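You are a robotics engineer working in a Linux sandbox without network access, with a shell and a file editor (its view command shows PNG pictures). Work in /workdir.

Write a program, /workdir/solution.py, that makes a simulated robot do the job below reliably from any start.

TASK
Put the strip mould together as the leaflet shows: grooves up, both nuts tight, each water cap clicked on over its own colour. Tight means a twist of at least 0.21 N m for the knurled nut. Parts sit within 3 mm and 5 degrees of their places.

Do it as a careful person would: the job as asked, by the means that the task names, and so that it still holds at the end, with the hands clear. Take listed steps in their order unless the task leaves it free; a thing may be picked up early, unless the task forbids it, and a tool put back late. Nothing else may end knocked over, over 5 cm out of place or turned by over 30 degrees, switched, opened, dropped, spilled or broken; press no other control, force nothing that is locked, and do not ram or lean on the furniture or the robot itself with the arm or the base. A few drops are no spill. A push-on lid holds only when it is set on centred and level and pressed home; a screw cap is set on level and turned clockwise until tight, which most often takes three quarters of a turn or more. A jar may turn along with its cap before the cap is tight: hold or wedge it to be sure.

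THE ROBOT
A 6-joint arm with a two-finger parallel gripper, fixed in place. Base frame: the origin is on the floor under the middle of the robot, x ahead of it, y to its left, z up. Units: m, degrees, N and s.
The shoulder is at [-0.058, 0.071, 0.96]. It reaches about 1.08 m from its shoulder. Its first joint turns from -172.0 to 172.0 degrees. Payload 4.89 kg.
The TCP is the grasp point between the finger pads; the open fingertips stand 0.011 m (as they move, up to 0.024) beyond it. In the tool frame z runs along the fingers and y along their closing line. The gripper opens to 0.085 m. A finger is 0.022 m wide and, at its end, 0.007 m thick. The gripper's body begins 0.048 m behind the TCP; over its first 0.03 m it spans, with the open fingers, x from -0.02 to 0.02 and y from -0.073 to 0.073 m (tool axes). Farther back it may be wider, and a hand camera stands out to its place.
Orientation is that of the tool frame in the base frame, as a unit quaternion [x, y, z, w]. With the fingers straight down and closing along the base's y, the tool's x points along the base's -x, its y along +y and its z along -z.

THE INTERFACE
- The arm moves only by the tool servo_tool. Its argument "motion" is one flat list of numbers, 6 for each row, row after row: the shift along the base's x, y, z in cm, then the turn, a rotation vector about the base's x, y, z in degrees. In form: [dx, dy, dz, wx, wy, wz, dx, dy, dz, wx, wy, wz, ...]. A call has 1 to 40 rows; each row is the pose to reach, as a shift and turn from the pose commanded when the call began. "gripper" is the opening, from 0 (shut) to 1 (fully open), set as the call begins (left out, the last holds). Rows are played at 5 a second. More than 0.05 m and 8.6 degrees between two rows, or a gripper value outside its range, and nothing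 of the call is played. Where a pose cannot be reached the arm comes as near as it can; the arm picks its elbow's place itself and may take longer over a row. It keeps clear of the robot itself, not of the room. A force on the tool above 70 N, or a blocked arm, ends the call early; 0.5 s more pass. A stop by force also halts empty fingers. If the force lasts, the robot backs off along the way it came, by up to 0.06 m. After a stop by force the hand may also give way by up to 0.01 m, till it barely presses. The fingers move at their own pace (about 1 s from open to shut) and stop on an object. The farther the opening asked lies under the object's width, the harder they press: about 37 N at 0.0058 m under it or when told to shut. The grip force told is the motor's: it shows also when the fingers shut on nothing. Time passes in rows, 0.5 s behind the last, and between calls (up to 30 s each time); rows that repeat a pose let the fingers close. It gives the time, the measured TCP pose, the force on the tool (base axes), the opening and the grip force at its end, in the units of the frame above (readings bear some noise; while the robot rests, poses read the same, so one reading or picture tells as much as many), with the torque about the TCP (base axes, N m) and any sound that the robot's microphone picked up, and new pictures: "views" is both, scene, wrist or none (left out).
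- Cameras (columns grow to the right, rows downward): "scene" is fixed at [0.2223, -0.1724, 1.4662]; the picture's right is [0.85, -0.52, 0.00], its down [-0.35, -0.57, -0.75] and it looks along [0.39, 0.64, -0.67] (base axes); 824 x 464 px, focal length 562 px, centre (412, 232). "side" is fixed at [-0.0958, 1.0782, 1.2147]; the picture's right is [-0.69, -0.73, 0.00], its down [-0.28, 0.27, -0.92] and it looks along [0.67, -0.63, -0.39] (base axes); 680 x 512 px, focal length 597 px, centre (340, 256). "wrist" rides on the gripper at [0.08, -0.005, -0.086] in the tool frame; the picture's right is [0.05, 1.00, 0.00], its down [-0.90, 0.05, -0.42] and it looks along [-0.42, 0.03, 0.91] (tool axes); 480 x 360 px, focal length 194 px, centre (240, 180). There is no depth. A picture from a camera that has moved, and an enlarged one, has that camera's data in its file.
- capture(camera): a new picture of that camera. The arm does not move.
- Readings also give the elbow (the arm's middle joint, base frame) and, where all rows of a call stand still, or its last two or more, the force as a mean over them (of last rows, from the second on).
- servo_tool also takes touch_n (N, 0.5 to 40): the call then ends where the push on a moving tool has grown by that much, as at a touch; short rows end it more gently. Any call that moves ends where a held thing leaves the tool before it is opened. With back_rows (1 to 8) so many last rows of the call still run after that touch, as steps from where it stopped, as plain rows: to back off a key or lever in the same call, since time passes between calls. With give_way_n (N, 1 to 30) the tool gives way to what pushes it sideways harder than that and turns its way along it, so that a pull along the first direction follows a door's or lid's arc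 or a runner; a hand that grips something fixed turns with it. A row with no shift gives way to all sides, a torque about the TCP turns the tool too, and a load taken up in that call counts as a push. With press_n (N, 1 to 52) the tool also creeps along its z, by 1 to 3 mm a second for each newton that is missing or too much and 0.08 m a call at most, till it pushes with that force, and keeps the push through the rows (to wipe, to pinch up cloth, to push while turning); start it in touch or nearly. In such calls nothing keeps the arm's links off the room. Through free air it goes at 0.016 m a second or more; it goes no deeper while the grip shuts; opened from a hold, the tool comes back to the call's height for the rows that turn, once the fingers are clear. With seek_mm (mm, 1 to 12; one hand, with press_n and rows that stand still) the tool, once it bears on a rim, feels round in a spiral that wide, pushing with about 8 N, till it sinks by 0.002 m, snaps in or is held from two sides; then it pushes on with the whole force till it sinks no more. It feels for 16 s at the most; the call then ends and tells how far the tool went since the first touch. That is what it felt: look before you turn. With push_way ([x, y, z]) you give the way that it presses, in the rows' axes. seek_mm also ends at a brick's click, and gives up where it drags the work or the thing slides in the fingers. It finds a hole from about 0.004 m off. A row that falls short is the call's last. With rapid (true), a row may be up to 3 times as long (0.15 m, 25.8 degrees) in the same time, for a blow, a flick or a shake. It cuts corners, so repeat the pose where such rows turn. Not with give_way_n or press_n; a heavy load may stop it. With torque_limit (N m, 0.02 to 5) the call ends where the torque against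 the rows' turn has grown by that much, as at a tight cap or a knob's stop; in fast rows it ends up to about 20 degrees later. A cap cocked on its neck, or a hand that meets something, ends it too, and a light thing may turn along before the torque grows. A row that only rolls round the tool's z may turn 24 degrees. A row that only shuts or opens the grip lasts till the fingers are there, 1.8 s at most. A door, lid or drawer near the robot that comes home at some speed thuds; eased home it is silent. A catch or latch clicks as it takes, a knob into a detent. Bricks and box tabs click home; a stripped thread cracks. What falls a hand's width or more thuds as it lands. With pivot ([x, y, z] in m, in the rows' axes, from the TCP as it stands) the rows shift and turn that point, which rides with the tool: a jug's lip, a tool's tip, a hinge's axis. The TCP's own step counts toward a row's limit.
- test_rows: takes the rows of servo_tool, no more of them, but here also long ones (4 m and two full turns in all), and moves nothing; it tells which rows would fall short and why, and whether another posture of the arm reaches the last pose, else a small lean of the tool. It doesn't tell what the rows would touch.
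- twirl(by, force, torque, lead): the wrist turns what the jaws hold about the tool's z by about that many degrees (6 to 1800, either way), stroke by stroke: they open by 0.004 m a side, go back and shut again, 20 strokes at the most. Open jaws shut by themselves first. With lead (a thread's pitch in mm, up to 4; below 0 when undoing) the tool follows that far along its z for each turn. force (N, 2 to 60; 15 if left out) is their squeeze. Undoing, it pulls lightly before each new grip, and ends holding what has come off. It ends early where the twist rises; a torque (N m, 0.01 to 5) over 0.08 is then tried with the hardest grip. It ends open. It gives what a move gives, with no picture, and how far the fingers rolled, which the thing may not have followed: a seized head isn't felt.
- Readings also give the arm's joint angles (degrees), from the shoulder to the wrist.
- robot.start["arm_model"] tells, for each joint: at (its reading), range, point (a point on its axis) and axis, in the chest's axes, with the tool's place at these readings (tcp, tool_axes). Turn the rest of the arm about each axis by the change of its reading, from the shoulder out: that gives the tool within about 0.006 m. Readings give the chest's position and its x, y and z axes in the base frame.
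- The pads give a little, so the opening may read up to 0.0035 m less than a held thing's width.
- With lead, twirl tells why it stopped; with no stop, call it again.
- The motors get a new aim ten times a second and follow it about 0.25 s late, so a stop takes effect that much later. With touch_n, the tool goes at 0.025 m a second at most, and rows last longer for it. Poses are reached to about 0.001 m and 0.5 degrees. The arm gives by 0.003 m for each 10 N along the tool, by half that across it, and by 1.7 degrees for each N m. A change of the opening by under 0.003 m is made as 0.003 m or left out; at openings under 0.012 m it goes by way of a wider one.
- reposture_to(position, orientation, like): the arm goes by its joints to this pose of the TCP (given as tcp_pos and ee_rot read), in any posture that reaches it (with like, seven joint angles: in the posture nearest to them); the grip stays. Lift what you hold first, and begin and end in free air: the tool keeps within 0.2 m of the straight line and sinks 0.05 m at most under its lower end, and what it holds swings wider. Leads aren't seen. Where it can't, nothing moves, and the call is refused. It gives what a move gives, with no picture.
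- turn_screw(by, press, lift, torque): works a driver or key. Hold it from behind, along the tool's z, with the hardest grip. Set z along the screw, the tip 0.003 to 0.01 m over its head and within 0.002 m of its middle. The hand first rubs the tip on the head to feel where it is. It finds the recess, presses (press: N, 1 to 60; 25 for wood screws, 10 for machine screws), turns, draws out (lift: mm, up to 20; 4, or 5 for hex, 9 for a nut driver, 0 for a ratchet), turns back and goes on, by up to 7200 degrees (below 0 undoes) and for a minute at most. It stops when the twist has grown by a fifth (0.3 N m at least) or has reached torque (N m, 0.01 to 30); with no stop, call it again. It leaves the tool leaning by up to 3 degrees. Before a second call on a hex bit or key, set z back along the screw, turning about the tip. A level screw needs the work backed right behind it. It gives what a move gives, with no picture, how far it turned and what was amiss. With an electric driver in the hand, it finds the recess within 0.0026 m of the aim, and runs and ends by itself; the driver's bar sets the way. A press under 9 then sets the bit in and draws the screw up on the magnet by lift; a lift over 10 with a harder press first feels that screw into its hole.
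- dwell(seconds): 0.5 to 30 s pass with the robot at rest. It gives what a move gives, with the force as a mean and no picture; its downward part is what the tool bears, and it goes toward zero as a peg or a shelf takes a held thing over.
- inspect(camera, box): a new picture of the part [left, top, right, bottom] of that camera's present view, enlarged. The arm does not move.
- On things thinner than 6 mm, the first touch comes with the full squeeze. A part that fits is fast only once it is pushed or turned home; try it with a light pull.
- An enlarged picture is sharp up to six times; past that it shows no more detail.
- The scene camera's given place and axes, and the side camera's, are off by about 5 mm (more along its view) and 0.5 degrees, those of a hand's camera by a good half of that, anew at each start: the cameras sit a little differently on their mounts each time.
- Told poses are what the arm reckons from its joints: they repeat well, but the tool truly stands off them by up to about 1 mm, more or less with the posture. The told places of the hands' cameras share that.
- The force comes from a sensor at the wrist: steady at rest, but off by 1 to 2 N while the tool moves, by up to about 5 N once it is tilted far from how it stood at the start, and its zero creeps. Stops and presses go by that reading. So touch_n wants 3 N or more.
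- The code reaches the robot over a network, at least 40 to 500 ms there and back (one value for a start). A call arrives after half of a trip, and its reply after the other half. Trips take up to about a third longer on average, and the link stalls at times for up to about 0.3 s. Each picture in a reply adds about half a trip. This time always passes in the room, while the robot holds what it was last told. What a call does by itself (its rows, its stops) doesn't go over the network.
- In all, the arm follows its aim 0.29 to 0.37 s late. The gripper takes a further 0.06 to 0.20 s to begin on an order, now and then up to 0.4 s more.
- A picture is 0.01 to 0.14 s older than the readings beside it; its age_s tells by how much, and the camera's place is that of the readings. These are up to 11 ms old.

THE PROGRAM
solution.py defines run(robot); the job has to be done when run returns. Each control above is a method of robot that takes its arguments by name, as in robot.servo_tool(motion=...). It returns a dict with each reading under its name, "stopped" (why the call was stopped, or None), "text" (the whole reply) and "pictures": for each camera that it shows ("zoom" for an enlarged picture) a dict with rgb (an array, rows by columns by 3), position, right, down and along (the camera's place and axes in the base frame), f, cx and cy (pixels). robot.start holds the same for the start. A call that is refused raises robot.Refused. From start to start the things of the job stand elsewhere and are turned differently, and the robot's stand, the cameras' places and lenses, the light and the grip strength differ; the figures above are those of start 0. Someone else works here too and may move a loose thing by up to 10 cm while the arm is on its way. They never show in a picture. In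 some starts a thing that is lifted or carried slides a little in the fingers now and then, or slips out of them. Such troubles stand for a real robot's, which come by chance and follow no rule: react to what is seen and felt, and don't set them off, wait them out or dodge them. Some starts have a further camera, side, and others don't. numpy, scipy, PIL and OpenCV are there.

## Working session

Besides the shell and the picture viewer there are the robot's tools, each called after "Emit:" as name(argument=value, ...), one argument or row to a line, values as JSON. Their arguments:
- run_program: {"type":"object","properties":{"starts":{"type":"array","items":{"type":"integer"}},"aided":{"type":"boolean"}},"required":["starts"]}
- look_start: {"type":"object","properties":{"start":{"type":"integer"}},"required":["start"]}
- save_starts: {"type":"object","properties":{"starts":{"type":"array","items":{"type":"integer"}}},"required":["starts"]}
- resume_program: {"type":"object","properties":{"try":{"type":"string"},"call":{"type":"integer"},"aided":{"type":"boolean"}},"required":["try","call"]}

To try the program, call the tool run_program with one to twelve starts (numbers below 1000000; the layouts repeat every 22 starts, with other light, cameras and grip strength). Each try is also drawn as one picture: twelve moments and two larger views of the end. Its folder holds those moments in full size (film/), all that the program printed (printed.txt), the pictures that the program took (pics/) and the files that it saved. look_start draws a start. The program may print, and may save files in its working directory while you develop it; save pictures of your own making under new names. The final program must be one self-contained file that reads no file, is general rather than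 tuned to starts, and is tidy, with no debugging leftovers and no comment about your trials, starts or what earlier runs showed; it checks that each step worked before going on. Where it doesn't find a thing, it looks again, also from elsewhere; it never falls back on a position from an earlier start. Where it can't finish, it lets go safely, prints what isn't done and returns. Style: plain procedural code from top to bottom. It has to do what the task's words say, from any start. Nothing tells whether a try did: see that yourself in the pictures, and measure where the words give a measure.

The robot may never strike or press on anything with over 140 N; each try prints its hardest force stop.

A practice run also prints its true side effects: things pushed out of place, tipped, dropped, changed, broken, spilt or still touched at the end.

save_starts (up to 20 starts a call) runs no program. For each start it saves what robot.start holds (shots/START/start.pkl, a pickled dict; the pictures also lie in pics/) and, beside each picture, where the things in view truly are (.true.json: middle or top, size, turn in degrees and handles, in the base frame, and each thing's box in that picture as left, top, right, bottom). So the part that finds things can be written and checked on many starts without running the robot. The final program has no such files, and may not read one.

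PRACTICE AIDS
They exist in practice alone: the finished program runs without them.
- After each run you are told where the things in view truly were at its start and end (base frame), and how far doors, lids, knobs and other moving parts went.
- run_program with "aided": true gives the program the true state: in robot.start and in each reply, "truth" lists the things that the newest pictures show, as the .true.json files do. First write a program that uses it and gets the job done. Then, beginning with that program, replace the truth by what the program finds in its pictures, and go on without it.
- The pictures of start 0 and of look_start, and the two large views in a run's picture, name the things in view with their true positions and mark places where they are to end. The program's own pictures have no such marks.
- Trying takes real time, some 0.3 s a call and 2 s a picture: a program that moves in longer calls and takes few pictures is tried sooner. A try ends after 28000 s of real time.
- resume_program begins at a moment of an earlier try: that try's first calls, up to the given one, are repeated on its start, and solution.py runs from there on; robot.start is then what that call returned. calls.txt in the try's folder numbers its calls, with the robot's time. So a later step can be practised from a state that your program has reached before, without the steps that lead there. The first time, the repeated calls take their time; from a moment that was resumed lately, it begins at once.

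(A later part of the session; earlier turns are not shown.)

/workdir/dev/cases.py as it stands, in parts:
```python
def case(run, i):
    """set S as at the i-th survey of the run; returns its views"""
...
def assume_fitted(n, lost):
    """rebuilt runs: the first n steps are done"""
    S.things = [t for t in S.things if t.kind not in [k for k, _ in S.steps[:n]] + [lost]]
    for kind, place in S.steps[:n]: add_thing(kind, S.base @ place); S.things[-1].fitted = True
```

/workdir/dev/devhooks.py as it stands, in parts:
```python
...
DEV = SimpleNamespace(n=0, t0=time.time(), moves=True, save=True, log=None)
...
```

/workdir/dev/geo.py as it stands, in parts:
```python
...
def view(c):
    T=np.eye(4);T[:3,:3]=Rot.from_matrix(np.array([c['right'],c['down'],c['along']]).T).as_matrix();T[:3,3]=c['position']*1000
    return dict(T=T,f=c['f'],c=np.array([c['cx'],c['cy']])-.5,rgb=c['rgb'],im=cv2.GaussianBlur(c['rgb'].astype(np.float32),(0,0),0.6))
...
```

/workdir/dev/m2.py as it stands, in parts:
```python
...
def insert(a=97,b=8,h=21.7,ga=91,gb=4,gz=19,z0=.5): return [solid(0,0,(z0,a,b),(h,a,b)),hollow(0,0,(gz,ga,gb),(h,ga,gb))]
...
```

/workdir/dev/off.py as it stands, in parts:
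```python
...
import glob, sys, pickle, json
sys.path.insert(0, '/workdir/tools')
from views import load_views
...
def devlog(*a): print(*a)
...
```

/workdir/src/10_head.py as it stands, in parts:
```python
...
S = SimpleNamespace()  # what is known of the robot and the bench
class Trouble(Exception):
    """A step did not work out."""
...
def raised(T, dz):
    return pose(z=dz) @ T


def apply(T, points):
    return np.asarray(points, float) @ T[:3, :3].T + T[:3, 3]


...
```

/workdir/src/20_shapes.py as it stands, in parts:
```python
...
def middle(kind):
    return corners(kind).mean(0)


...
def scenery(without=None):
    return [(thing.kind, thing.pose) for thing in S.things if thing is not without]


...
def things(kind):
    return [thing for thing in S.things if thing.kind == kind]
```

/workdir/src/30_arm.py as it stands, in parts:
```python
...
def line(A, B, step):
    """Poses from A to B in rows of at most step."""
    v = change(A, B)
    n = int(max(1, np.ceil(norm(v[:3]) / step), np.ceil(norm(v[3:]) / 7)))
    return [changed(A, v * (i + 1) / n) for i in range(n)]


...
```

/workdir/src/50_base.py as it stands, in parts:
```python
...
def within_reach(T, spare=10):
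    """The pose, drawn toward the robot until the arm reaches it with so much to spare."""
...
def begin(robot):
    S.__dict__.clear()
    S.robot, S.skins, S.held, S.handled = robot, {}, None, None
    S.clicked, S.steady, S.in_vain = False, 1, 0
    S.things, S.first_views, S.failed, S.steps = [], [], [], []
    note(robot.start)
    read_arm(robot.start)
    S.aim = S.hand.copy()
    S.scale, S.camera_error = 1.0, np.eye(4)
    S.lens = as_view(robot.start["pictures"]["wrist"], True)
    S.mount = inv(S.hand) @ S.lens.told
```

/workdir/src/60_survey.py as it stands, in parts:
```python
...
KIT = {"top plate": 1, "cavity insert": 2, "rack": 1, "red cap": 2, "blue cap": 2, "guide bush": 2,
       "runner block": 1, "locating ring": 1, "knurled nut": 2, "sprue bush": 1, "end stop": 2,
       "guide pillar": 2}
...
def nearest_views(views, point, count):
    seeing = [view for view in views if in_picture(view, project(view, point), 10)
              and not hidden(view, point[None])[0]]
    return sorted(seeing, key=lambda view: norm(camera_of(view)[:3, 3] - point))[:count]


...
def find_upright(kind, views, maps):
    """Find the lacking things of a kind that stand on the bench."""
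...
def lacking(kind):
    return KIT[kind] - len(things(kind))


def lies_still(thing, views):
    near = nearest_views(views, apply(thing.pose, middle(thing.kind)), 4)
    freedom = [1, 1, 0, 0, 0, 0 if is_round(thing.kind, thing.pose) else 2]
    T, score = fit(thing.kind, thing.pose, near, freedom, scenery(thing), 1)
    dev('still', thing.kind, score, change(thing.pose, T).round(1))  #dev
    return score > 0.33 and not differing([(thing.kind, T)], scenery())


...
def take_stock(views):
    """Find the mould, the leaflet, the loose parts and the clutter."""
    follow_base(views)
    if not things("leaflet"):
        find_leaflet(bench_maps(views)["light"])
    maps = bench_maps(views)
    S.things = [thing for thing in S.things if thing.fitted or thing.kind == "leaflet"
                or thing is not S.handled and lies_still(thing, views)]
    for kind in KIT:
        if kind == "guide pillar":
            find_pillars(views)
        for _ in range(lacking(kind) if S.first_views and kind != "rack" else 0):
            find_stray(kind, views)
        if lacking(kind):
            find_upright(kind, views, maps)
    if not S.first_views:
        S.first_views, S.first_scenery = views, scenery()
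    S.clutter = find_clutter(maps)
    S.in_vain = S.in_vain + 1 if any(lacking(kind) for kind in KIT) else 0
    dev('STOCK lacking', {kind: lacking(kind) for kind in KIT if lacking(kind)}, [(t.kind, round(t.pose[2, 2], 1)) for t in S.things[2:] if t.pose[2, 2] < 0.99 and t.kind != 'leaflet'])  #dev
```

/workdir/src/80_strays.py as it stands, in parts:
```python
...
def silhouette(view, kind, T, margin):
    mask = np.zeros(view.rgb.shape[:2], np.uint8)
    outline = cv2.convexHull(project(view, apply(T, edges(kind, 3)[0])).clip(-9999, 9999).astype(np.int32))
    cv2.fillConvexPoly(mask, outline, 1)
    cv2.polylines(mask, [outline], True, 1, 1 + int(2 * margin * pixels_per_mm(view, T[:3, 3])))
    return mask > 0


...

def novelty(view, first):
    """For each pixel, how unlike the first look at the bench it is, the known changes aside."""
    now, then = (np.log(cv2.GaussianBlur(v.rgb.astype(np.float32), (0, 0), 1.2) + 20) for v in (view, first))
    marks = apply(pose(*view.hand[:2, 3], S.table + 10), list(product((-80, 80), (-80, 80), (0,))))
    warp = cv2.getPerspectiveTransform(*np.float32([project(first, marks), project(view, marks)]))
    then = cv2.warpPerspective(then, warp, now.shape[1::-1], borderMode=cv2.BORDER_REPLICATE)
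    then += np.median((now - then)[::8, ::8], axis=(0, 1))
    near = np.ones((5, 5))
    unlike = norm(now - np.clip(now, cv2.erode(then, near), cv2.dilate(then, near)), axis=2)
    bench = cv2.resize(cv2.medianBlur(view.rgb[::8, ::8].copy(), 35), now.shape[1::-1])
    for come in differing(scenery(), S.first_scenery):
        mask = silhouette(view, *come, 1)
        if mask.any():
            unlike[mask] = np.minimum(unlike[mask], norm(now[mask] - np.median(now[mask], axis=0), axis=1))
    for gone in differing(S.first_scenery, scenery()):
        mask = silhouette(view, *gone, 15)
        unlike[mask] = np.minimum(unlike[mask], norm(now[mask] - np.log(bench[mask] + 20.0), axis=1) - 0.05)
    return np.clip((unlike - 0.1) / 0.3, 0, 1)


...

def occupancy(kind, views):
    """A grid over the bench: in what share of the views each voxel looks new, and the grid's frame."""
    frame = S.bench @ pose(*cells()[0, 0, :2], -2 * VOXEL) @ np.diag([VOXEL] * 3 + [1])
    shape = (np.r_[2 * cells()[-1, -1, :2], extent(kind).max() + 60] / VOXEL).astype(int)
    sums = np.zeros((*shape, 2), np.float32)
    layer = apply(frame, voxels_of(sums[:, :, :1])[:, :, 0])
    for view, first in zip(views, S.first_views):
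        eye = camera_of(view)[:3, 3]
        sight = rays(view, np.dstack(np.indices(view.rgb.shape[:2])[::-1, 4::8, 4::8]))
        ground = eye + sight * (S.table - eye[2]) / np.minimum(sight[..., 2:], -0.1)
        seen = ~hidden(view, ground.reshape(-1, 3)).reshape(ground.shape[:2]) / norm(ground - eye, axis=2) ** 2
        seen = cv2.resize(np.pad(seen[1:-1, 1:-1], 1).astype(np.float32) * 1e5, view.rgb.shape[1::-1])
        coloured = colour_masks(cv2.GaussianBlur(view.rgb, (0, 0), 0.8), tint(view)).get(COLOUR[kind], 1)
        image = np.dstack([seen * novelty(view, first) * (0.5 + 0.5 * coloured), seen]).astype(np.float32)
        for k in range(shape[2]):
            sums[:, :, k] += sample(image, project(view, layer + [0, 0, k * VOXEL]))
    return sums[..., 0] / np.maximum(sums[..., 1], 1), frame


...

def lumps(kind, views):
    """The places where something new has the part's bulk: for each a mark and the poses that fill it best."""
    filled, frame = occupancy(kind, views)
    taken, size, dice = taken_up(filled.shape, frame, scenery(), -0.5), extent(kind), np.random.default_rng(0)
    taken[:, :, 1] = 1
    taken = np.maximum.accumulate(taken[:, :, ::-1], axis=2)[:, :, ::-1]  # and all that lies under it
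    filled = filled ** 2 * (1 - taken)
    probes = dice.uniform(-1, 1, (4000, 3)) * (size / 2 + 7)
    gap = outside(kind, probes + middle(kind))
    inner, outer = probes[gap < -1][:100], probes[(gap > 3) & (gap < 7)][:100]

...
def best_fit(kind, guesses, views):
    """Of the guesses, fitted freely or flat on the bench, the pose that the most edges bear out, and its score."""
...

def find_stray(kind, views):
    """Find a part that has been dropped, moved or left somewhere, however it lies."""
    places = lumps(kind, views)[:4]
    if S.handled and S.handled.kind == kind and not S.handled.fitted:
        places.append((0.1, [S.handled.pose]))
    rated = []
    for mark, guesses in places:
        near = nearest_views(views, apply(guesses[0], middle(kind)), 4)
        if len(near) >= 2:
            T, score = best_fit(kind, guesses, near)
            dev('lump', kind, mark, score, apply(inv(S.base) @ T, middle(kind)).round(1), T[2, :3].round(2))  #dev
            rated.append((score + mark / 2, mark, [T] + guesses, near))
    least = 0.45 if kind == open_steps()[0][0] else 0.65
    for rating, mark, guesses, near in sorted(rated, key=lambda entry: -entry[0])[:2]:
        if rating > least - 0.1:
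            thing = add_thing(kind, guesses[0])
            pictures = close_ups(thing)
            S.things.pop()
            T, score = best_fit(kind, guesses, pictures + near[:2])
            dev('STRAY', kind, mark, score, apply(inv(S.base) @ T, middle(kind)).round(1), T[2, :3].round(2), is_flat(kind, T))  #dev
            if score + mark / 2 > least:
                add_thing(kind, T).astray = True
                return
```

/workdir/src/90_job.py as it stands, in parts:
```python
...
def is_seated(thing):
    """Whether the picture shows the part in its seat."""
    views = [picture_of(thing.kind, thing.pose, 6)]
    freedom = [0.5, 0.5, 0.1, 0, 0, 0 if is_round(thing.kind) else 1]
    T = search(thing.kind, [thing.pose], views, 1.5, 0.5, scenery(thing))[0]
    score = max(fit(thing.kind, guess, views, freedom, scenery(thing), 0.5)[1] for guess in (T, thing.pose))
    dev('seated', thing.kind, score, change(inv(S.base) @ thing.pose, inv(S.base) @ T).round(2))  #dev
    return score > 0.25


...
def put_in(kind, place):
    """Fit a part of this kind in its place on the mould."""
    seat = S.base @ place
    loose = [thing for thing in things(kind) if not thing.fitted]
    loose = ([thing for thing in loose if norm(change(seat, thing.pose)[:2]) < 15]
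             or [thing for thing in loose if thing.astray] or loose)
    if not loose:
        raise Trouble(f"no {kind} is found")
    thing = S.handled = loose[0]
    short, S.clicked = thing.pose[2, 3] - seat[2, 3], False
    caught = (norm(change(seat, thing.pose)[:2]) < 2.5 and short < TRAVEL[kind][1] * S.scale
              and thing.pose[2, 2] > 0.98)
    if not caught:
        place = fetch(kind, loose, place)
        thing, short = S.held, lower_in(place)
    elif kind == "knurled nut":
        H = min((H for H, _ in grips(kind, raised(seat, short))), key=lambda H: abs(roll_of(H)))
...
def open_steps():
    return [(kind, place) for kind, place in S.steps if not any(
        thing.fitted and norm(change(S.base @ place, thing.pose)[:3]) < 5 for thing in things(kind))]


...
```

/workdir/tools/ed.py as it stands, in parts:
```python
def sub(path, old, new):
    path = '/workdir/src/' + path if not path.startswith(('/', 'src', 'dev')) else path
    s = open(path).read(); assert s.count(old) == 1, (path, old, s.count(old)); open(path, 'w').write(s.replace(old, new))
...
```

View /workdir/runs/032_start82/film.png

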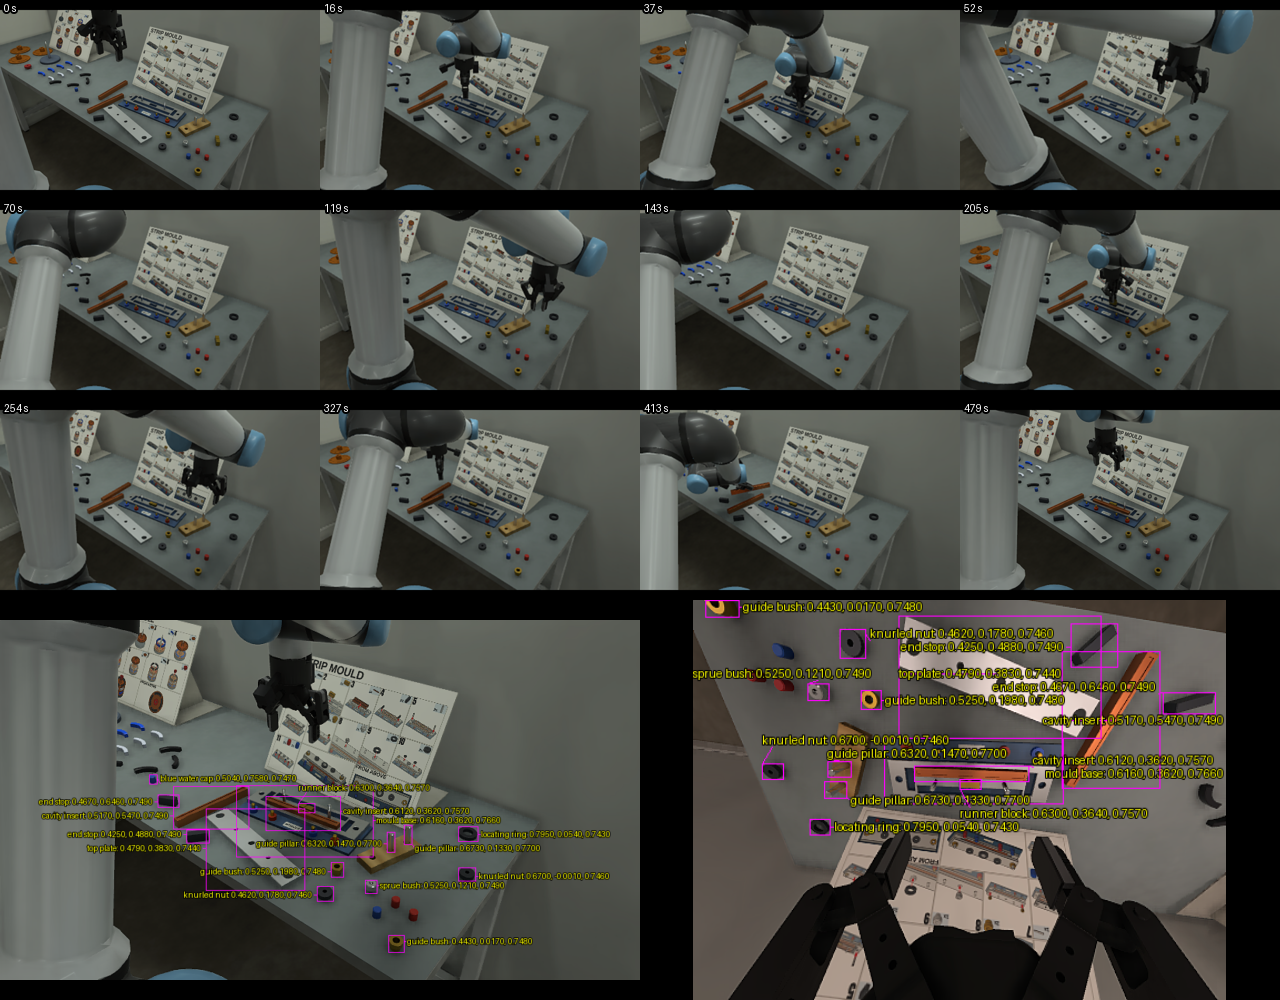

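```bash
cd /workdir && python3 - <<'EOF'
import sys
sys.path.insert(0,'/workdir/tools')
from ed import *
s='80_strays.py'
sub(s,'''def novelty(view, first):
''','''def bare_bench(view):
    return cv2.resize(cv2.medianBlur(view.rgb[::8, ::8].copy(), 35), view.rgb.shape[1::-1])


def tidied(view):
    """The view as it would be with none but the known things on the bench."""
    known = np.any([silhouette(view, kind, T, 3) for kind, T in scenery()], axis=0)
    return SimpleNamespace(**{**vars(view), "rgb": np.where(known[..., None], view.rgb, bare_bench(view))})


def novelty(view, first):
''')
sub(s,'''    bench = cv2.resize(cv2.medianBlur(view.rgb[::8, ::8].copy(), 35), now.shape[1::-1])
''','''    bench = bare_bench(view)
''')
sub(s,'def occupancy(kind, views):','def occupancy(kind, views, earlier):')
sub(s,'zip(views, S.first_views)','zip(views, earlier)')
sub(s,'def lumps(kind, views):','def lumps(kind, views, earlier):')
sub(s,'= occupancy(kind, views)','= occupancy(kind, views, earlier)')
sub(s,'''def find_stray(kind, views):
    """Find a part that has been dropped, moved or left somewhere, however it lies."""
    places = lumps(kind, views)[:4]
''','''def find_stray(kind, views, earlier, least):
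    """Find a part, however it lies, where the earlier views show none; least is the rating that it needs."""
    places = lumps(kind, views, earlier)[:4]
''')
sub(s,'''    least = 0.45 if kind == open_steps()[0][0] else 0.65
''','')
v='60_survey.py'
sub(v,'''        for _ in range(lacking(kind) if S.first_views and kind != "rack" else 0):
            find_stray(kind, views)
        if lacking(kind):
            find_upright(kind, views, maps)
''','''        is_due = any(kind == due for due, _ in open_steps()[:1])
        lost = sum(kind == other != "rack" for other, _ in S.first_scenery) - len(things(kind))
        for _ in range(lost):
            find_stray(kind, views, S.first_views, 0.45 if is_due else 0.65)
        if lacking(kind):
            find_upright(kind, views, maps)
        if lacking(kind) and is_due and S.in_vain:
            find_stray(kind, views, [tidied(view) for view in views], 0.6)
''')
sub(v,'''    S.in_vain = S.in_vain + 1 if any(lacking(kind) for kind in KIT) else 0
''','')
sub('50_base.py','S.things, S.first_views, S.failed, S.steps = [], [], [], []','S.things, S.first_views, S.first_scenery, S.failed, S.steps = [], [], [], [], []')
j='90_job.py'
sub(j,'''    if not loose:
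        raise Trouble(f"no {kind} is found")
''','''    S.in_vain = 0 if loose else S.in_vain + 1
    if not loose:
        raise Trouble(f"no {kind} is found")
''')
sub(j,'return score > 0.25','return score > 0.3')
EOF
cat > dev/t25.py <<'EOF'
exec(open('dev/off.py').read()); exec(open('dev/cases.py').read())
for run, i, kind, n in [('029_start82', 2, 'cavity insert', 1)] + [(f'028_start{k}', 3, j, 0) for k in (0, 4, 9, 12, 16) for j in (1, 2, 3)]:
    if isinstance(kind, int):
        if case(run, kind) is None: continue
        kind = S.dropped[0]
    views = case(run, i)
    if views is None: continue
    if n: assume_fitted(n, kind)
    for name, earlier in (('first', S.first_views), ('tidied', [tidied(v) for v in views])):
        R = []
        for mark, poses in lumps(kind, views, earlier)[:4]:
            near = nearest_views(views, apply(poses[0], middle(kind)), 4)
            if len(near) < 2: continue
            T, score = best_fit(kind, poses, near)
            R.append((round(float(score + mark / 2), 2), apply(inv(S.base) @ T, middle(kind)).round().tolist()))
        print(run, kind, name, sorted(R)[::-1][:2], flush=True)
EOF
sed -i 's/lumps(kind, views)/lumps(kind, views, S.first_views)/' dev/t23.py
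cat > dev/e15.py <<'EOF'
# stress test: let parts fall on their way
_play, _travel = play, travel
DEV.rng, DEV.drops, DEV.in_travel = None, None, False
def travel(goal, width=None):
    DEV.in_travel = True
    try: _travel(goal, width)
    finally: DEV.in_travel = False
def play(poses, width=None, **options):
    if DEV.in_travel and S.held and S.steps:
        if DEV.rng is None:
            DEV.rng = np.random.default_rng(int(abs(S.robot.start['tcp_pos'][0]) * 1e4) + int(S.scale * 100))
            DEV.drops = set(DEV.rng.choice(np.arange(1, 19), 4, replace=False).tolist())
        step = len(open_steps())
        if step in DEV.drops:
            DEV.drops.discard(step)
            k = int(DEV.rng.integers(1, max(2, len(poses) - 3)))
            _play(poses[:k])
            held, S.held = S.held, None
            devlog('DROP', held.kind, (inv(S.base) @ S.hand @ S.grip)[:3, 3].round(), k, len(poses))
            _play(poses[k:k + 3], width=S.width + 10)
            _play(line(S.aim, within_reach(raised(S.aim, 25), 0), 12), width=0)
            _play([S.aim] * 2)
            S.held = held
            raise Trouble('dropped on purpose')
    return _play(poses, width, **options)
EOF
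./build.sh dev/e15.py; (timeout 3000 python3 dev/t25.py > /tmp/t25.txt 2>&1 &)
```

```text
(no output)
```

Emit:
run_program(
  starts=[90,91,92,93,94,95,96,97,98,99,100,101],
)

```text
start 90: the program ran to its end; ended at 1482 s after 939 calls; force stops 0; side effects: none; picture: runs/034_start90/film.png
truly, at the start (base frame, m): mould base middle [0.732, 0.304, 0.767], turned -101.0 degrees; guide pillar middle [0.712, 0.058, 0.771], turned 38.0 degrees; cavity insert middle [0.878, 0.678, 0.749], turned -3.0 degrees; end stop middle [0.557, 0.58, 0.749], turned 122.0 degrees; guide bush middle [0.545, 0.509, 0.748], turned -50.0 degrees; guide pillar middle [0.758, 0.056, 0.771], turned 174.0 degrees; cavity insert middle [0.737, 0.593, 0.749], turned 174.0 degrees; end stop middle [0.657, -0.017, 0.749], turned 150.0 degrees; guide bush middle [0.618, -0.078, 0.748], turned 150.0 degrees; runner block middle [0.532, 0.229, 0.749], turned -147.0 degrees; top plate middle [0.614, 0.32, 0.744], turned -94.0 degrees; sprue bush middle [0.577, 0.064, 0.749], turned 114.0 degrees; locating ring middle [0.83, -0.012, 0.742], turned -88.0 degrees; knurled nut middle [0.573, 0.142, 0.745], turned -176.0 degrees; knurled nut middle [0.912, -0.021, 0.745], turned -170.0 degrees; blue water cap middle [0.688, -0.05, 0.747], turned -27.0 degrees
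truly, at the end (base frame, m): mould base middle [0.732, 0.304, 0.767], turned -101.0 degrees; guide pillar middle [0.722, 0.171, 0.775], turned 44.0 degrees; cavity insert middle [0.729, 0.305, 0.757], turned 79.0 degrees; end stop middle [0.726, 0.192, 0.757], turned -101.0 degrees; guide bush middle [0.773, 0.432, 0.779], turned -64.0 degrees; guide pillar middle [0.773, 0.431, 0.775], turned -165.0 degrees; cavity insert middle [0.767, 0.298, 0.757], turned -101.0 degrees; end stop middle [0.769, 0.411, 0.757], turned -102.0 degrees; guide bush middle [0.721, 0.171, 0.779], turned 162.0 degrees; runner block middle [0.747, 0.301, 0.757], turned -101.0 degrees; top plate middle [0.747, 0.301, 0.774], turned -101.0 degrees; sprue bush middle [0.747, 0.301, 0.78], turned 144.0 degrees; locating ring middle [0.748, 0.301, 0.785], turned -58.0 degrees; knurled nut middle [0.735, 0.239, 0.788], turned -175.0 degrees; knurled nut middle [0.76, 0.363, 0.788], turned 86.0 degrees; blue water cap middle [0.68, 0.257, 0.766], turned -11.0 degrees
Setback: dropped on purpose
Setback: dropped on purpose
Setback: dropped on purpose
Setback: dropped on purpose
The mould is put together.

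start 91: the program ran to its end; ended at 1626 s after 913 calls; force stops 0; side effects: none; picture: runs/034_start91/film.png
truly, at the start (base frame, m): mould base middle [0.672, 0.312, 0.772], turned -93.0 degrees; guide pillar middle [0.627, 0.086, 0.775], turned -98.0 degrees; cavity insert middle [0.599, 0.562, 0.754], turned 30.0 degrees; end stop middle [0.615, 0.678, 0.754], turned -171.0 degrees; guide bush middle [0.532, -0.015, 0.753], turned 14.0 degrees; guide pillar middle [0.672, 0.08, 0.775], turned -98.0 degrees; cavity insert middle [0.465, 0.474, 0.754], turned -90.0 degrees; end stop middle [0.741, 0.738, 0.754], turned 26.0 degrees; guide bush middle [0.742, 0.033, 0.753], turned 108.0 degrees; runner block middle [0.502, 0.717, 0.754], turned 104.0 degrees; top plate middle [0.516, 0.322, 0.749], turned -92.0 degrees; sprue bush middle [0.582, -0.043, 0.754], turned -99.0 degrees; locating ring middle [0.517, 0.087, 0.748], turned -162.0 degrees; knurled nut middle [0.472, -0.009, 0.751], turned 166.0 degrees; knurled nut middle [0.501, -0.074, 0.751], turned -90.0 degrees; blue water cap middle [0.566, 0.179, 0.752], turned 6.0 degrees
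truly, at the end (base frame, m): mould base middle [0.673, 0.312, 0.772], turned -93.0 degrees; guide pillar middle [0.681, 0.182, 0.779], turned 93.0 degrees; cavity insert middle [0.706, 0.31, 0.762], turned 87.0 degrees; end stop middle [0.693, 0.42, 0.762], turned -93.0 degrees; guide bush middle [0.694, 0.44, 0.784], turned 59.0 degrees; guide pillar middle [0.694, 0.44, 0.779], turned -63.0 degrees; cavity insert middle [0.669, 0.312, 0.762], turned -93.0 degrees; end stop middle [0.682, 0.203, 0.762], turned 87.0 degrees; guide bush middle [0.681, 0.182, 0.784], turned 108.0 degrees; runner block middle [0.687, 0.311, 0.762], turned 87.0 degrees; top plate middle [0.688, 0.311, 0.779], turned -93.0 degrees; sprue bush middle [0.687, 0.311, 0.785], turned -68.0 degrees; locating ring middle [0.687, 0.311, 0.789], turned -135.0 degrees; knurled nut middle [0.691, 0.373, 0.792], turned 41.0 degrees; knurled nut middle [0.684, 0.249, 0.792], turned 149.0 degrees; blue water cap middle [0.629, 0.259, 0.77], turned 16.0 degrees
Setback: dropped on purpose
Setback: dropped on purpose
Setback: dropped on purpose
Setback: dropped on purpose
The mould is put together.

start 92: the program ran to its end; ended at 2042 s after 1080 calls; force stops 0; side effects: none; picture: runs/034_start92/film.png
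truly, at the start (base frame, m): mould base middle [0.764, 0.403, 0.772], turned -94.0 degrees; guide pillar middle [0.732, 0.152, 0.776], turned -100.0 degrees; cavity insert middle [0.714, 0.595, 0.754], turned 16.0 degrees; end stop middle [0.536, 0.425, 0.754], turned 162.0 degrees; guide bush middle [0.883, 0.027, 0.753], turned 162.0 degrees; guide pillar middle [0.765, 0.12, 0.776], turned -169.0 degrees; cavity insert middle [0.67, 0.728, 0.754], turned -113.0 degrees; end stop middle [0.949, 0.119, 0.754], turned -28.0 degrees; guide bush middle [0.585, 0.735, 0.753], turned -96.0 degrees; runner block middle [0.668, 0.068, 0.754], turned -120.0 degrees; top plate middle [0.645, 0.387, 0.749], turned 84.0 degrees; sprue bush middle [0.612, 0.079, 0.754], turned 75.0 degrees; locating ring middle [0.553, 0.311, 0.747], turned 76.0 degrees; knurled nut middle [0.872, 0.153, 0.751], turned -166.0 degrees; knurled nut middle [0.56, 0.592, 0.751], turned 114.0 degrees; blue water cap middle [0.526, 0.153, 0.752], turned 166.0 degrees
truly, at the end (base frame, m): mould base middle [0.764, 0.403, 0.772], turned -94.0 degrees; guide pillar middle [0.79, 0.534, 0.78], turned -76.0 degrees; cavity insert middle [0.799, 0.401, 0.762], turned 86.0 degrees; end stop middle [0.771, 0.291, 0.762], turned -95.0 degrees; guide bush middle [0.79, 0.535, 0.785], turned -169.0 degrees; guide pillar middle [0.769, 0.269, 0.78], turned -147.0 degrees; cavity insert middle [0.76, 0.404, 0.762], turned -94.0 degrees; end stop middle [0.788, 0.513, 0.762], turned 86.0 degrees; guide bush middle [0.769, 0.269, 0.785], turned -168.0 degrees; runner block middle [0.779, 0.402, 0.762], turned -95.0 degrees; top plate middle [0.779, 0.402, 0.78], turned 85.0 degrees; sprue bush middle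 [0.779, 0.402, 0.786], turned 106.0 degrees; locating ring middle [0.779, 0.402, 0.79], turned 76.0 degrees; knurled nut middle [0.774, 0.339, 0.793], turned -97.0 degrees; knurled nut middle [0.784, 0.465, 0.793], turned 70.0 degrees; blue water cap middle [0.718, 0.35, 0.771], turned 156.0 degrees
Setback: dropped on purpose
Setback: dropped on purpose
Setback: the fingers did not shut on the guide bush
Setback: the sprue bush has slipped out of the fingers
Setback: dropped on purpose
Setback: dropped on purpose
The mould is put together.

start 93: the program ran to its end; ended at 1851 s after 1145 calls; force stops 0; side effects: none; picture: runs/034_start93/film.png
truly, at the start (base frame, m): mould base middle [0.707, 0.506, 0.777], turned -99.0 degrees; guide pillar middle [0.771, 0.207, 0.781], turned 58.0 degrees; cavity insert middle [0.505, 0.72, 0.759], turned 99.0 degrees; end stop middle [0.758, 0.739, 0.759], turned 97.0 degrees; guide bush middle [0.94, 0.232, 0.758], turned -168.0 degrees; guide pillar middle [0.816, 0.215, 0.781], turned -32.0 degrees; cavity insert middle [0.715, 0.826, 0.759], turned -175.0 degrees; end stop middle [0.676, 0.722, 0.759], turned 126.0 degrees; guide bush middle [0.513, 0.582, 0.758], turned -162.0 degrees; runner block middle [0.607, 0.739, 0.759], turned 91.0 degrees; top plate middle [0.59, 0.542, 0.754], turned 82.0 degrees; sprue bush middle [0.567, 0.244, 0.759], turned 69.0 degrees; locating ring middle [0.548, 0.34, 0.753], turned -134.0 degrees; knurled nut middle [0.838, 0.117, 0.756], turned 116.0 degrees; knurled nut middle [0.618, 0.161, 0.756], turned 116.0 degrees; blue water cap middle [0.571, 0.134, 0.758], turned -50.0 degrees
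truly, at the end (base frame, m): mould base middle [0.707, 0.506, 0.777], turned -99.0 degrees; guide pillar middle [0.743, 0.632, 0.785], turned 85.0 degrees; cavity insert middle [0.741, 0.5, 0.767], turned 81.0 degrees; end stop middle [0.705, 0.395, 0.767], turned 81.0 degrees; guide bush middle [0.701, 0.375, 0.79], turned -153.0 degrees; guide pillar middle [0.701, 0.374, 0.785], turned -20.0 degrees; cavity insert middle [0.703, 0.506, 0.767], turned -99.0 degrees; end stop middle [0.739, 0.612, 0.767], turned 81.0 degrees; guide bush middle [0.742, 0.633, 0.79], turned -162.0 degrees; runner block middle [0.722, 0.503, 0.767], turned 81.0 degrees; top plate middle [0.722, 0.504, 0.784], turned 81.0 degrees; sprue bush middle [0.722, 0.503, 0.791], turned 98.0 degrees; locating ring middle [0.722, 0.503, 0.795], turned -119.0 degrees; knurled nut middle [0.712, 0.442, 0.798], turned 1.0 degrees; knurled nut middle [0.732, 0.565, 0.798], turned 13.0 degrees; blue water cap middle [0.571, 0.134, 0.758], turned -50.0 degrees
Setback: dropped on purpose
Setback: dropped on purpose
Setback: the guide pillar does not go in
Setback: dropped on purpose
Setback: the blue cap cannot be gripped
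Setback: the blue cap cannot be gripped
Setback: the blue cap cannot be gripped
Setback: the blue cap cannot be gripped
Not done: blue cap, red cap, blue cap, red cap

start 94: the program ran to its end; ended at 2005 s after 1038 calls; force stops 0; side effects: none; picture: runs/034_start94/film.png
truly, at the start (base frame, m): mould base middle [0.67, 0.382, 0.774], turned -84.0 degrees; guide pillar middle [0.681, 0.182, 0.778], turned 117.0 degrees; cavity insert middle [0.558, 0.58, 0.758], turned -11.0 degrees; end stop middle [0.7, 0.7, 0.758], turned 112.0 degrees; guide bush middle [0.752, 0.722, 0.757], turned 5.0 degrees; guide pillar middle [0.723, 0.19, 0.778], turned -59.0 degrees; cavity insert middle [0.711, 0.647, 0.758], turned 13.0 degrees; end stop middle [0.555, 0.025, 0.758], turned -148.0 degrees; guide bush middle [0.855, 0.152, 0.757], turned -45.0 degrees; runner block middle [0.726, 0.113, 0.758], turned -64.0 degrees; top plate middle [0.53, 0.38, 0.753], turned 100.0 degrees; sprue bush middle [0.762, 0.054, 0.758], turned 131.0 degrees; locating ring middle [0.925, 0.091, 0.751], turned 63.0 degrees; knurled nut middle [0.572, 0.139, 0.754], turned 166.0 degrees; knurled nut middle [0.768, 0.774, 0.754], turned 132.0 degrees; blue water cap middle [0.505, 0.211, 0.756], turned -126.0 degrees
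truly, at the end (base frame, m): mould base middle [0.67, 0.382, 0.774], turned -84.0 degrees; guide pillar middle [0.699, 0.259, 0.782], turned 104.0 degrees; cavity insert middle [0.703, 0.385, 0.765], turned 96.0 degrees; end stop middle [0.696, 0.279, 0.765], turned 96.0 degrees; guide bush middle [0.699, 0.259, 0.786], turned -24.0 degrees; guide pillar middle [0.671, 0.507, 0.782], turned -40.0 degrees; cavity insert middle [0.667, 0.381, 0.765], turned 96.0 degrees; end stop middle [0.673, 0.487, 0.765], turned -83.0 degrees; guide bush middle [0.671, 0.507, 0.786], turned 60.0 degrees; runner block middle [0.685, 0.383, 0.765], turned 96.0 degrees; top plate middle [0.685, 0.383, 0.781], turned -84.0 degrees; sprue bush middle [0.685, 0.383, 0.787], turned 157.0 degrees; locating ring middle [0.685, 0.383, 0.792], turned 84.0 degrees; knurled nut middle [0.678, 0.442, 0.794], turned 18.0 degrees; knurled nut middle [0.691, 0.324, 0.794], turned -41.0 degrees; blue water cap middle [0.62, 0.482, 0.773], turned -111.0 degrees
Setback: dropped on purpose
Setback: dropped on purpose
Setback: dropped on purpose
Setback: the top plate has slipped out of the fingers
Setback: dropped on purpose
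The mould is put together.

start 95: the program ran to its end; ended at 1983 s after 1119 calls; force stops 0; side effects: none; picture: runs/034_start95/film.png
truly, at the start (base frame, m): mould base middle [0.686, 0.443, 0.761], turned -93.0 degrees; guide pillar middle [0.685, 0.235, 0.765], turned -95.0 degrees; cavity insert middle [0.539, 0.729, 0.743], turned -65.0 degrees; end stop middle [0.459, 0.517, 0.743], turned -81.0 degrees; guide bush middle [0.631, 0.028, 0.742], turned 164.0 degrees; guide pillar middle [0.731, 0.231, 0.765], turned -95.0 degrees; cavity insert middle [0.741, 0.716, 0.743], turned 5.0 degrees; end stop middle [0.7, 0.797, 0.743], turned 148.0 degrees; guide bush middle [0.826, 0.168, 0.742], turned 96.0 degrees; runner block middle [0.471, 0.618, 0.743], turned -95.0 degrees; top plate middle [0.547, 0.454, 0.738], turned -92.0 degrees; sprue bush middle [0.819, 0.076, 0.743], turned -110.0 degrees; locating ring middle [0.894, 0.113, 0.737], turned 43.0 degrees; knurled nut middle [0.688, 0.113, 0.74], turned -126.0 degrees; blue water cap middle [0.602, 0.07, 0.741], turned 4.0 degrees; red water cap middle [0.521, 0.113, 0.741], turned 7.0 degrees
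truly, at the end (base frame, m): mould base middle [0.686, 0.444, 0.761], turned -93.0 degrees; guide pillar middle [0.708, 0.576, 0.769], turned -78.0 degrees; cavity insert middle [0.721, 0.442, 0.751], turned -93.0 degrees; end stop middle [0.707, 0.554, 0.751], turned -93.0 degrees; guide bush middle [0.708, 0.576, 0.774], turned -152.0 degrees; guide pillar middle [0.695, 0.31, 0.769], turned -93.0 degrees; cavity insert middle [0.682, 0.444, 0.751], turned 87.0 degrees; end stop middle [0.696, 0.332, 0.751], turned -93.0 degrees; guide bush middle [0.695, 0.31, 0.774], turned 6.0 degrees; runner block middle [0.702, 0.443, 0.751], turned -93.0 degrees; top plate middle [0.701, 0.443, 0.769], turned -93.0 degrees; sprue bush middle [0.701, 0.443, 0.775], turned -4.0 degrees; locating ring middle [0.701, 0.442, 0.779], turned 72.0 degrees; knurled nut middle [0.698, 0.379, 0.782], turned -90.0 degrees; knurled nut middle [0.705, 0.506, 0.782], turned -48.0 degrees; blue water cap middle [0.65, 0.558, 0.76], turned 19.0 degrees
Setback: dropped on purpose
Setback: the fingers met something
Setback: dropped on purpose
Setback: dropped on purpose
Setback: dropped on purpose
The mould is put together.

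start 96: the program ran to its end; ended at 1565 s after 1025 calls; force stops 0; side effects: none; picture: runs/034_start96/film.png
truly, at the start (base frame, m): mould base middle [0.625, 0.464, 0.778], turned -88.0 degrees; guide pillar middle [0.646, 0.268, 0.782], turned -86.0 degrees; cavity insert middle [0.536, 0.704, 0.76], turned -14.0 degrees; end stop middle [0.414, 0.583, 0.76], turned -30.0 degrees; guide bush middle [0.481, 0.293, 0.759], turned -15.0 degrees; guide pillar middle [0.691, 0.272, 0.782], turned -86.0 degrees; cavity insert middle [0.502, 0.854, 0.76], turned -19.0 degrees; end stop middle [0.781, 0.76, 0.76], turned 60.0 degrees; guide bush middle [0.503, 0.144, 0.759], turned 43.0 degrees; runner block middle [0.443, 0.422, 0.76], turned -82.0 degrees; top plate middle [0.504, 0.497, 0.755], turned -82.0 degrees; sprue bush middle [0.768, 0.227, 0.76], turned -136.0 degrees; locating ring middle [0.63, 0.105, 0.754], turned -55.0 degrees; knurled nut middle [0.743, 0.156, 0.757], turned 68.0 degrees; knurled nut middle [0.507, 0.202, 0.757], turned -74.0 degrees; blue water cap middle [0.716, 0.458, 0.759], turned 155.0 degrees
truly, at the end (base frame, m): mould base middle [0.625, 0.464, 0.778], turned -88.0 degrees; guide pillar middle [0.644, 0.333, 0.786], turned -86.0 degrees; cavity insert middle [0.659, 0.465, 0.768], turned 92.0 degrees; end stop middle [0.636, 0.574, 0.768], turned 92.0 degrees; guide bush middle [0.644, 0.333, 0.791], turned -15.0 degrees; guide pillar middle [0.636, 0.595, 0.786], turned -65.0 degrees; cavity insert middle [0.62, 0.464, 0.768], turned 92.0 degrees; end stop middle [0.643, 0.354, 0.768], turned 92.0 degrees; guide bush middle [0.636, 0.595, 0.791], turned 73.0 degrees; runner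 block middle [0.64, 0.464, 0.768], turned -88.0 degrees; top plate middle [0.64, 0.464, 0.786], turned -88.0 degrees; sprue bush middle [0.64, 0.464, 0.792], turned 163.0 degrees; locating ring middle [0.64, 0.464, 0.796], turned -9.0 degrees; knurled nut middle [0.638, 0.527, 0.799], turned -56.0 degrees; knurled nut middle [0.642, 0.401, 0.799], turned 154.0 degrees; blue water cap middle [0.585, 0.407, 0.777], turned 169.0 degrees
Setback: the runner block is not where it was
Setback: dropped on purpose
Setback: dropped on purpose
Setback: dropped on purpose
Setback: dropped on purpose
The mould is put together.

start 97: the program ran to its end; ended at 2225 s after 1273 calls; force stops 0; side effects: none; picture: runs/034_start97/film.png
truly, at the start (base frame, m): mould base middle [0.652, 0.332, 0.77], turned -99.0 degrees; guide pillar middle [0.646, 0.108, 0.774], turned -91.0 degrees; cavity insert middle [0.629, 0.545, 0.752], turned 0.0 degrees; end stop middle [0.54, 0.601, 0.752], turned 60.0 degrees; guide bush middle [0.639, 0.009, 0.751], turned 96.0 degrees; guide pillar middle [0.692, 0.107, 0.774], turned -91.0 degrees; cavity insert middle [0.758, 0.672, 0.752], turned 52.0 degrees; end stop middle [0.572, 0.704, 0.752], turned -165.0 degrees; guide bush middle [0.442, 0.117, 0.751], turned -100.0 degrees; runner block middle [0.642, 0.635, 0.752], turned -126.0 degrees; top plate middle [0.53, 0.371, 0.747], turned -93.0 degrees; sprue bush middle [0.807, 0.029, 0.752], turned -45.0 degrees; locating ring middle [0.725, 0.014, 0.745], turned 78.0 degrees; knurled nut middle [0.463, 0.067, 0.748], turned 8.0 degrees; knurled nut middle [0.536, 0.072, 0.748], turned -1.0 degrees; blue water cap middle [0.547, 0.119, 0.75], turned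 -98.0 degrees
truly, at the end (base frame, m): mould base middle [0.652, 0.332, 0.77], turned -99.0 degrees; guide pillar middle [0.646, 0.2, 0.778], turned -85.0 degrees; cavity insert middle [0.687, 0.327, 0.76], turned 81.0 degrees; end stop middle [0.685, 0.439, 0.76], turned 80.0 degrees; guide bush middle [0.689, 0.46, 0.782], turned 129.0 degrees; guide pillar middle [0.689, 0.46, 0.778], turned -69.0 degrees; cavity insert middle [0.648, 0.333, 0.76], turned 80.0 degrees; end stop middle [0.65, 0.221, 0.76], turned -100.0 degrees; guide bush middle [0.646, 0.2, 0.782], turned -86.0 degrees; runner block middle [0.667, 0.33, 0.76], turned 81.0 degrees; top plate middle [0.667, 0.329, 0.777], turned -100.0 degrees; sprue bush middle [0.667, 0.33, 0.783], turned -15.0 degrees; locating ring middle [0.668, 0.33, 0.788], turned 107.0 degrees; knurled nut middle [0.678, 0.392, 0.791], turned 49.0 degrees; knurled nut middle [0.657, 0.268, 0.791], turned 28.0 degrees; blue water cap middle [0.547, 0.119, 0.75], turned -98.0 degrees
Setback: dropped on purpose
Setback: dropped on purpose
Setback: dropped on purpose
Setback: the guide bush has left its place
Setback: the guide bush has left its place
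Setback: dropped on purpose
Setback: the red cap cannot be gripped
Setback: the red cap cannot be gripped
Setback: the red cap cannot be gripped
Setback: the red cap cannot be gripped
Not done: red cap, blue cap, red cap

start 98: the program ran to its end; ended at 1806 s after 931 calls; force stops 0; side effects: none; picture: runs/034_start98/film.png
truly, at the start (base frame, m): mould base middle [0.619, 0.419, 0.771], turned -83.0 degrees; guide pillar middle [0.641, 0.196, 0.775], turned 35.0 degrees; cavity insert middle [0.529, 0.608, 0.753], turned -2.0 degrees; end stop middle [0.487, 0.139, 0.753], turned -103.0 degrees; guide bush middle [0.398, 0.548, 0.752], turned -140.0 degrees; guide pillar middle [0.687, 0.203, 0.775], turned 45.0 degrees; cavity insert middle [0.561, 0.654, 0.753], turned 7.0 degrees; end stop middle [0.554, 0.058, 0.753], turned 90.0 degrees; guide bush middle [0.488, 0.218, 0.752], turned -64.0 degrees; runner block middle [0.788, 0.102, 0.753], turned 106.0 degrees; top plate middle [0.478, 0.427, 0.748], turned -94.0 degrees; sprue bush middle [0.403, 0.447, 0.753], turned 133.0 degrees; locating ring middle [0.638, 0.072, 0.746], turned -18.0 degrees; knurled nut middle [0.489, 0.059, 0.75], turned -167.0 degrees; knurled nut middle [0.421, 0.19, 0.75], turned -66.0 degrees; blue water cap middle [0.43, 0.242, 0.751], turned -6.0 degrees
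truly, at the end (base frame, m): mould base middle [0.619, 0.419, 0.771], turned -83.0 degrees; guide pillar middle [0.652, 0.287, 0.78], turned 58.0 degrees; cavity insert middle [0.615, 0.419, 0.761], turned 98.0 degrees; end stop middle [0.62, 0.533, 0.761], turned -82.0 degrees; guide bush middle [0.653, 0.287, 0.784], turned 174.0 degrees; guide pillar middle [0.617, 0.555, 0.78], turned 73.0 degrees; cavity insert middle [0.654, 0.424, 0.761], turned 98.0 degrees; end stop middle [0.65, 0.309, 0.761], turned -83.0 degrees; guide bush middle [0.617, 0.555, 0.784], turned -36.0 degrees; runner block middle [0.635, 0.421, 0.761], turned -83.0 degrees; top plate middle [0.635, 0.421, 0.779], turned -82.0 degrees; sprue bush middle [0.635, 0.421, 0.785], turned 118.0 degrees; locating ring middle [0.634, 0.421, 0.79], turned -1.0 degrees; knurled nut middle [0.643, 0.357, 0.793], turned 112.0 degrees; knurled nut middle [0.626, 0.485, 0.793], turned -160.0 degrees; blue water cap middle [0.585, 0.357, 0.77], turned -6.0 degrees
Setback: dropped on purpose
Setback: dropped on purpose
Setback: dropped on purpose
Setback: dropped on purpose
The mould is put together.

start 99: the program ran to its end; ended at 1002 s after 764 calls; force stops 0; side effects: none; picture: runs/034_start99/film.png
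truly, at the start (base frame, m): mould base middle [0.724, 0.336, 0.767], turned -89.0 degrees; guide pillar middle [0.698, 0.134, 0.771], turned -89.0 degrees; cavity insert middle [0.566, 0.752, 0.749], turned 180.0 degrees; end stop middle [0.616, 0.679, 0.749], turned -90.0 degrees; guide bush middle [0.582, 0.048, 0.748], turned -67.0 degrees; guide pillar middle [0.745, 0.136, 0.771], turned -89.0 degrees; cavity insert middle [0.681, 0.59, 0.749], turned 3.0 degrees; end stop middle [0.546, 0.297, 0.749], turned -177.0 degrees; guide bush middle [0.749, -0.029, 0.748], turned -43.0 degrees; runner block middle [0.831, 0.65, 0.749], turned 139.0 degrees; top plate middle [0.61, 0.395, 0.744], turned -85.0 degrees; sprue bush middle [0.57, 0.2, 0.749], turned 158.0 degrees; locating ring middle [0.642, 0.067, 0.743], turned -165.0 degrees; knurled nut middle [0.866, 0.049, 0.746], turned -160.0 degrees; knurled nut middle [0.533, 0.127, 0.746], turned 159.0 degrees; blue water cap middle [0.523, 0.365, 0.747], turned 12.0 degrees
truly, at the end (base frame, m): mould base middle [0.724, 0.336, 0.767], turned -89.0 degrees; guide pillar middle [0.743, 0.203, 0.775], turned -89.0 degrees; cavity insert middle [0.72, 0.336, 0.757], turned -89.0 degrees; end stop middle [0.742, 0.224, 0.757], turned -89.0 degrees; guide bush middle [0.729, 0.173, 0.757], turned 37.0 degrees; guide pillar middle [0.737, 0.47, 0.775], turned -59.0 degrees; cavity insert middle [0.76, 0.337, 0.757], turned 91.0 degrees; end stop middle [0.738, 0.449, 0.757], turned -89.0 degrees; guide bush middle [0.737, 0.47, 0.78], turned 113.0 degrees; runner block middle [0.74, 0.336, 0.757], turned -89.0 degrees; top plate middle [0.74, 0.336, 0.775], turned -89.0 degrees; sprue bush middle [0.57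, 0.2, 0.749], turned 158.0 degrees; locating ring middle [0.642, 0.067, 0.743], turned -165.0 degrees; knurled nut middle [0.866, 0.049, 0.746], turned -160.0 degrees; knurled nut middle [0.533, 0.127, 0.746], turned 159.0 degrees; blue water cap middle [0.523, 0.365, 0.747], turned 12.0 degrees
Setback: the guide bush has slipped out of the fingers
Setback: dropped on purpose
Setback: the guide bush cannot be gripped
Setback: the guide bush cannot be gripped
Setback: the guide bush cannot be gripped
Setback: the guide bush cannot be gripped
Not done: guide bush, sprue bush, locating ring, knurled nut, knurled nut, blue cap, red cap, blue cap, red cap

start 100: the program ran to its end; ended at 1644 s after 1050 calls; force stops 0; side effects: none; picture: runs/034_start100/film.png
truly, at the start (base frame, m): mould base middle [0.676, 0.466, 0.759], turned -74.0 degrees; guide pillar middle [0.704, 0.259, 0.763], turned 33.0 degrees; cavity insert middle [0.605, 0.657, 0.742], turned 5.0 degrees; end stop middle [0.477, 0.848, 0.742], turned -10.0 degrees; guide bush middle [0.852, 0.206, 0.741], turned 49.0 degrees; guide pillar middle [0.748, 0.258, 0.763], turned 39.0 degrees; cavity insert middle [0.678, 0.753, 0.742], turned 13.0 degrees; end stop middle [0.527, 0.869, 0.742], turned 26.0 degrees; guide bush middle [0.72, 0.196, 0.741], turned 6.0 degrees; runner block middle [0.913, 0.148, 0.742], turned 117.0 degrees; top plate middle [0.546, 0.408, 0.737], turned -80.0 degrees; sprue bush middle [0.786, 0.158, 0.742], turned -147.0 degrees; locating ring middle [0.555, 0.213, 0.736], turned -11.0 degrees; knurled nut middle [0.514, 0.177, 0.739], turned -87.0 degrees; knurled nut middle [0.546, 0.111, 0.739], turned 45.0 degrees; blue water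 cap middle [0.512, 0.804, 0.74], turned -60.0 degrees
truly, at the end (base frame, m): mould base middle [0.676, 0.466, 0.759], turned -74.0 degrees; guide pillar middle [0.656, 0.592, 0.767], turned 50.0 degrees; cavity insert middle [0.708, 0.475, 0.75], turned 106.0 degrees; end stop middle [0.661, 0.572, 0.75], turned -74.0 degrees; guide bush middle [0.724, 0.348, 0.771], turned -58.0 degrees; guide pillar middle [0.724, 0.348, 0.767], turned 50.0 degrees; cavity insert middle [0.672, 0.465, 0.75], turned 106.0 degrees; end stop middle [0.718, 0.368, 0.75], turned 106.0 degrees; guide bush middle [0.656, 0.592, 0.771], turned 36.0 degrees; runner block middle [0.69, 0.47, 0.75], turned 106.0 degrees; top plate middle [0.69, 0.47, 0.766], turned -74.0 degrees; sprue bush middle [0.69, 0.47, 0.772], turned -116.0 degrees; locating ring middle [0.69, 0.47, 0.777], turned 3.0 degrees; knurled nut middle [0.706, 0.412, 0.78], turned -126.0 degrees; knurled nut middle [0.673, 0.528, 0.78], turned 13.0 degrees; blue water cap middle [0.652, 0.404, 0.758], turned -72.0 degrees
Setback: dropped on purpose
Setback: dropped on purpose
Setback: the guide pillar has slipped out of the fingers
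Setback: dropped on purpose
Setback: the blue cap has slipped out of the fingers
The mould is put together.

start 101: the program ran to its end; ended at 1563 s after 921 calls; force stops 0; side effects: none; picture: runs/034_start101/film.png
truly, at the start (base frame, m): mould base middle [0.561, -0.197, 0.766], turned -85.0 degrees; guide pillar middle [0.537, -0.414, 0.77], turned 15.0 degrees; cavity insert middle [0.504, 0.012, 0.749], turned -12.0 degrees; end stop middle [0.535, -0.474, 0.749], turned 103.0 degrees; guide bush middle [0.728, 0.082, 0.748], turned -180.0 degrees; guide pillar middle [0.578, -0.429, 0.77], turned 27.0 degrees; cavity insert middle [0.539, 0.176, 0.749], turned -178.0 degrees; end stop middle [0.631, -0.557, 0.749], turned 74.0 degrees; guide bush middle [0.327, -0.49, 0.748], turned 159.0 degrees; runner block middle [0.398, -0.456, 0.749], turned -52.0 degrees; top plate middle [0.434, -0.198, 0.744], turned -95.0 degrees; sprue bush middle [0.651, -0.442, 0.749], turned 114.0 degrees; locating ring middle [0.737, -0.526, 0.742], turned 70.0 degrees; knurled nut middle [0.625, 0.094, 0.745], turned -169.0 degrees; knurled nut middle [0.516, -0.567, 0.745], turned -175.0 degrees; blue water cap middle [0.413, -0.51, 0.747], turned -86.0 degrees
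truly, at the end (base frame, m): mould base middle [0.561, -0.197, 0.766], turned -85.0 degrees; guide pillar middle [0.586, -0.325, 0.774], turned 24.0 degrees; cavity insert middle [0.557, -0.197, 0.757], turned -85.0 degrees; end stop middle [0.584, -0.304, 0.757], turned 95.0 degrees; guide bush middle [0.586, -0.324, 0.778], turned 151.0 degrees; guide pillar middle [0.565, -0.068, 0.774], turned 51.0 degrees; cavity insert middle [0.595, -0.194, 0.757], turned 95.0 degrees; end stop middle [0.567, -0.088, 0.757], turned 95.0 degrees; guide bush middle [0.565, -0.067, 0.778], turned -155.0 degrees; runner block middle [0.576, -0.196, 0.757], turned 95.0 degrees; top plate middle [0.575, -0.196, 0.773], turned -86.0 degrees; sprue bush middle [0.575, -0.196, 0.779], turned 159.0 degrees; locating ring middle [0.575, -0.195, 0.784], turned 69.0 degrees; knurled nut middle [0.58, -0.257, 0.787], turned -121.0 degrees; knurled nut middle [0.571, -0.135, 0.787], turned -66.0 degrees; blue water cap middle [0.512, -0.092, 0.765], turned -69.0 degrees
Setback: dropped on purpose
Setback: dropped on purpose
Setback: dropped on purpose
Setback: dropped on purpose
The mould is put together.
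```

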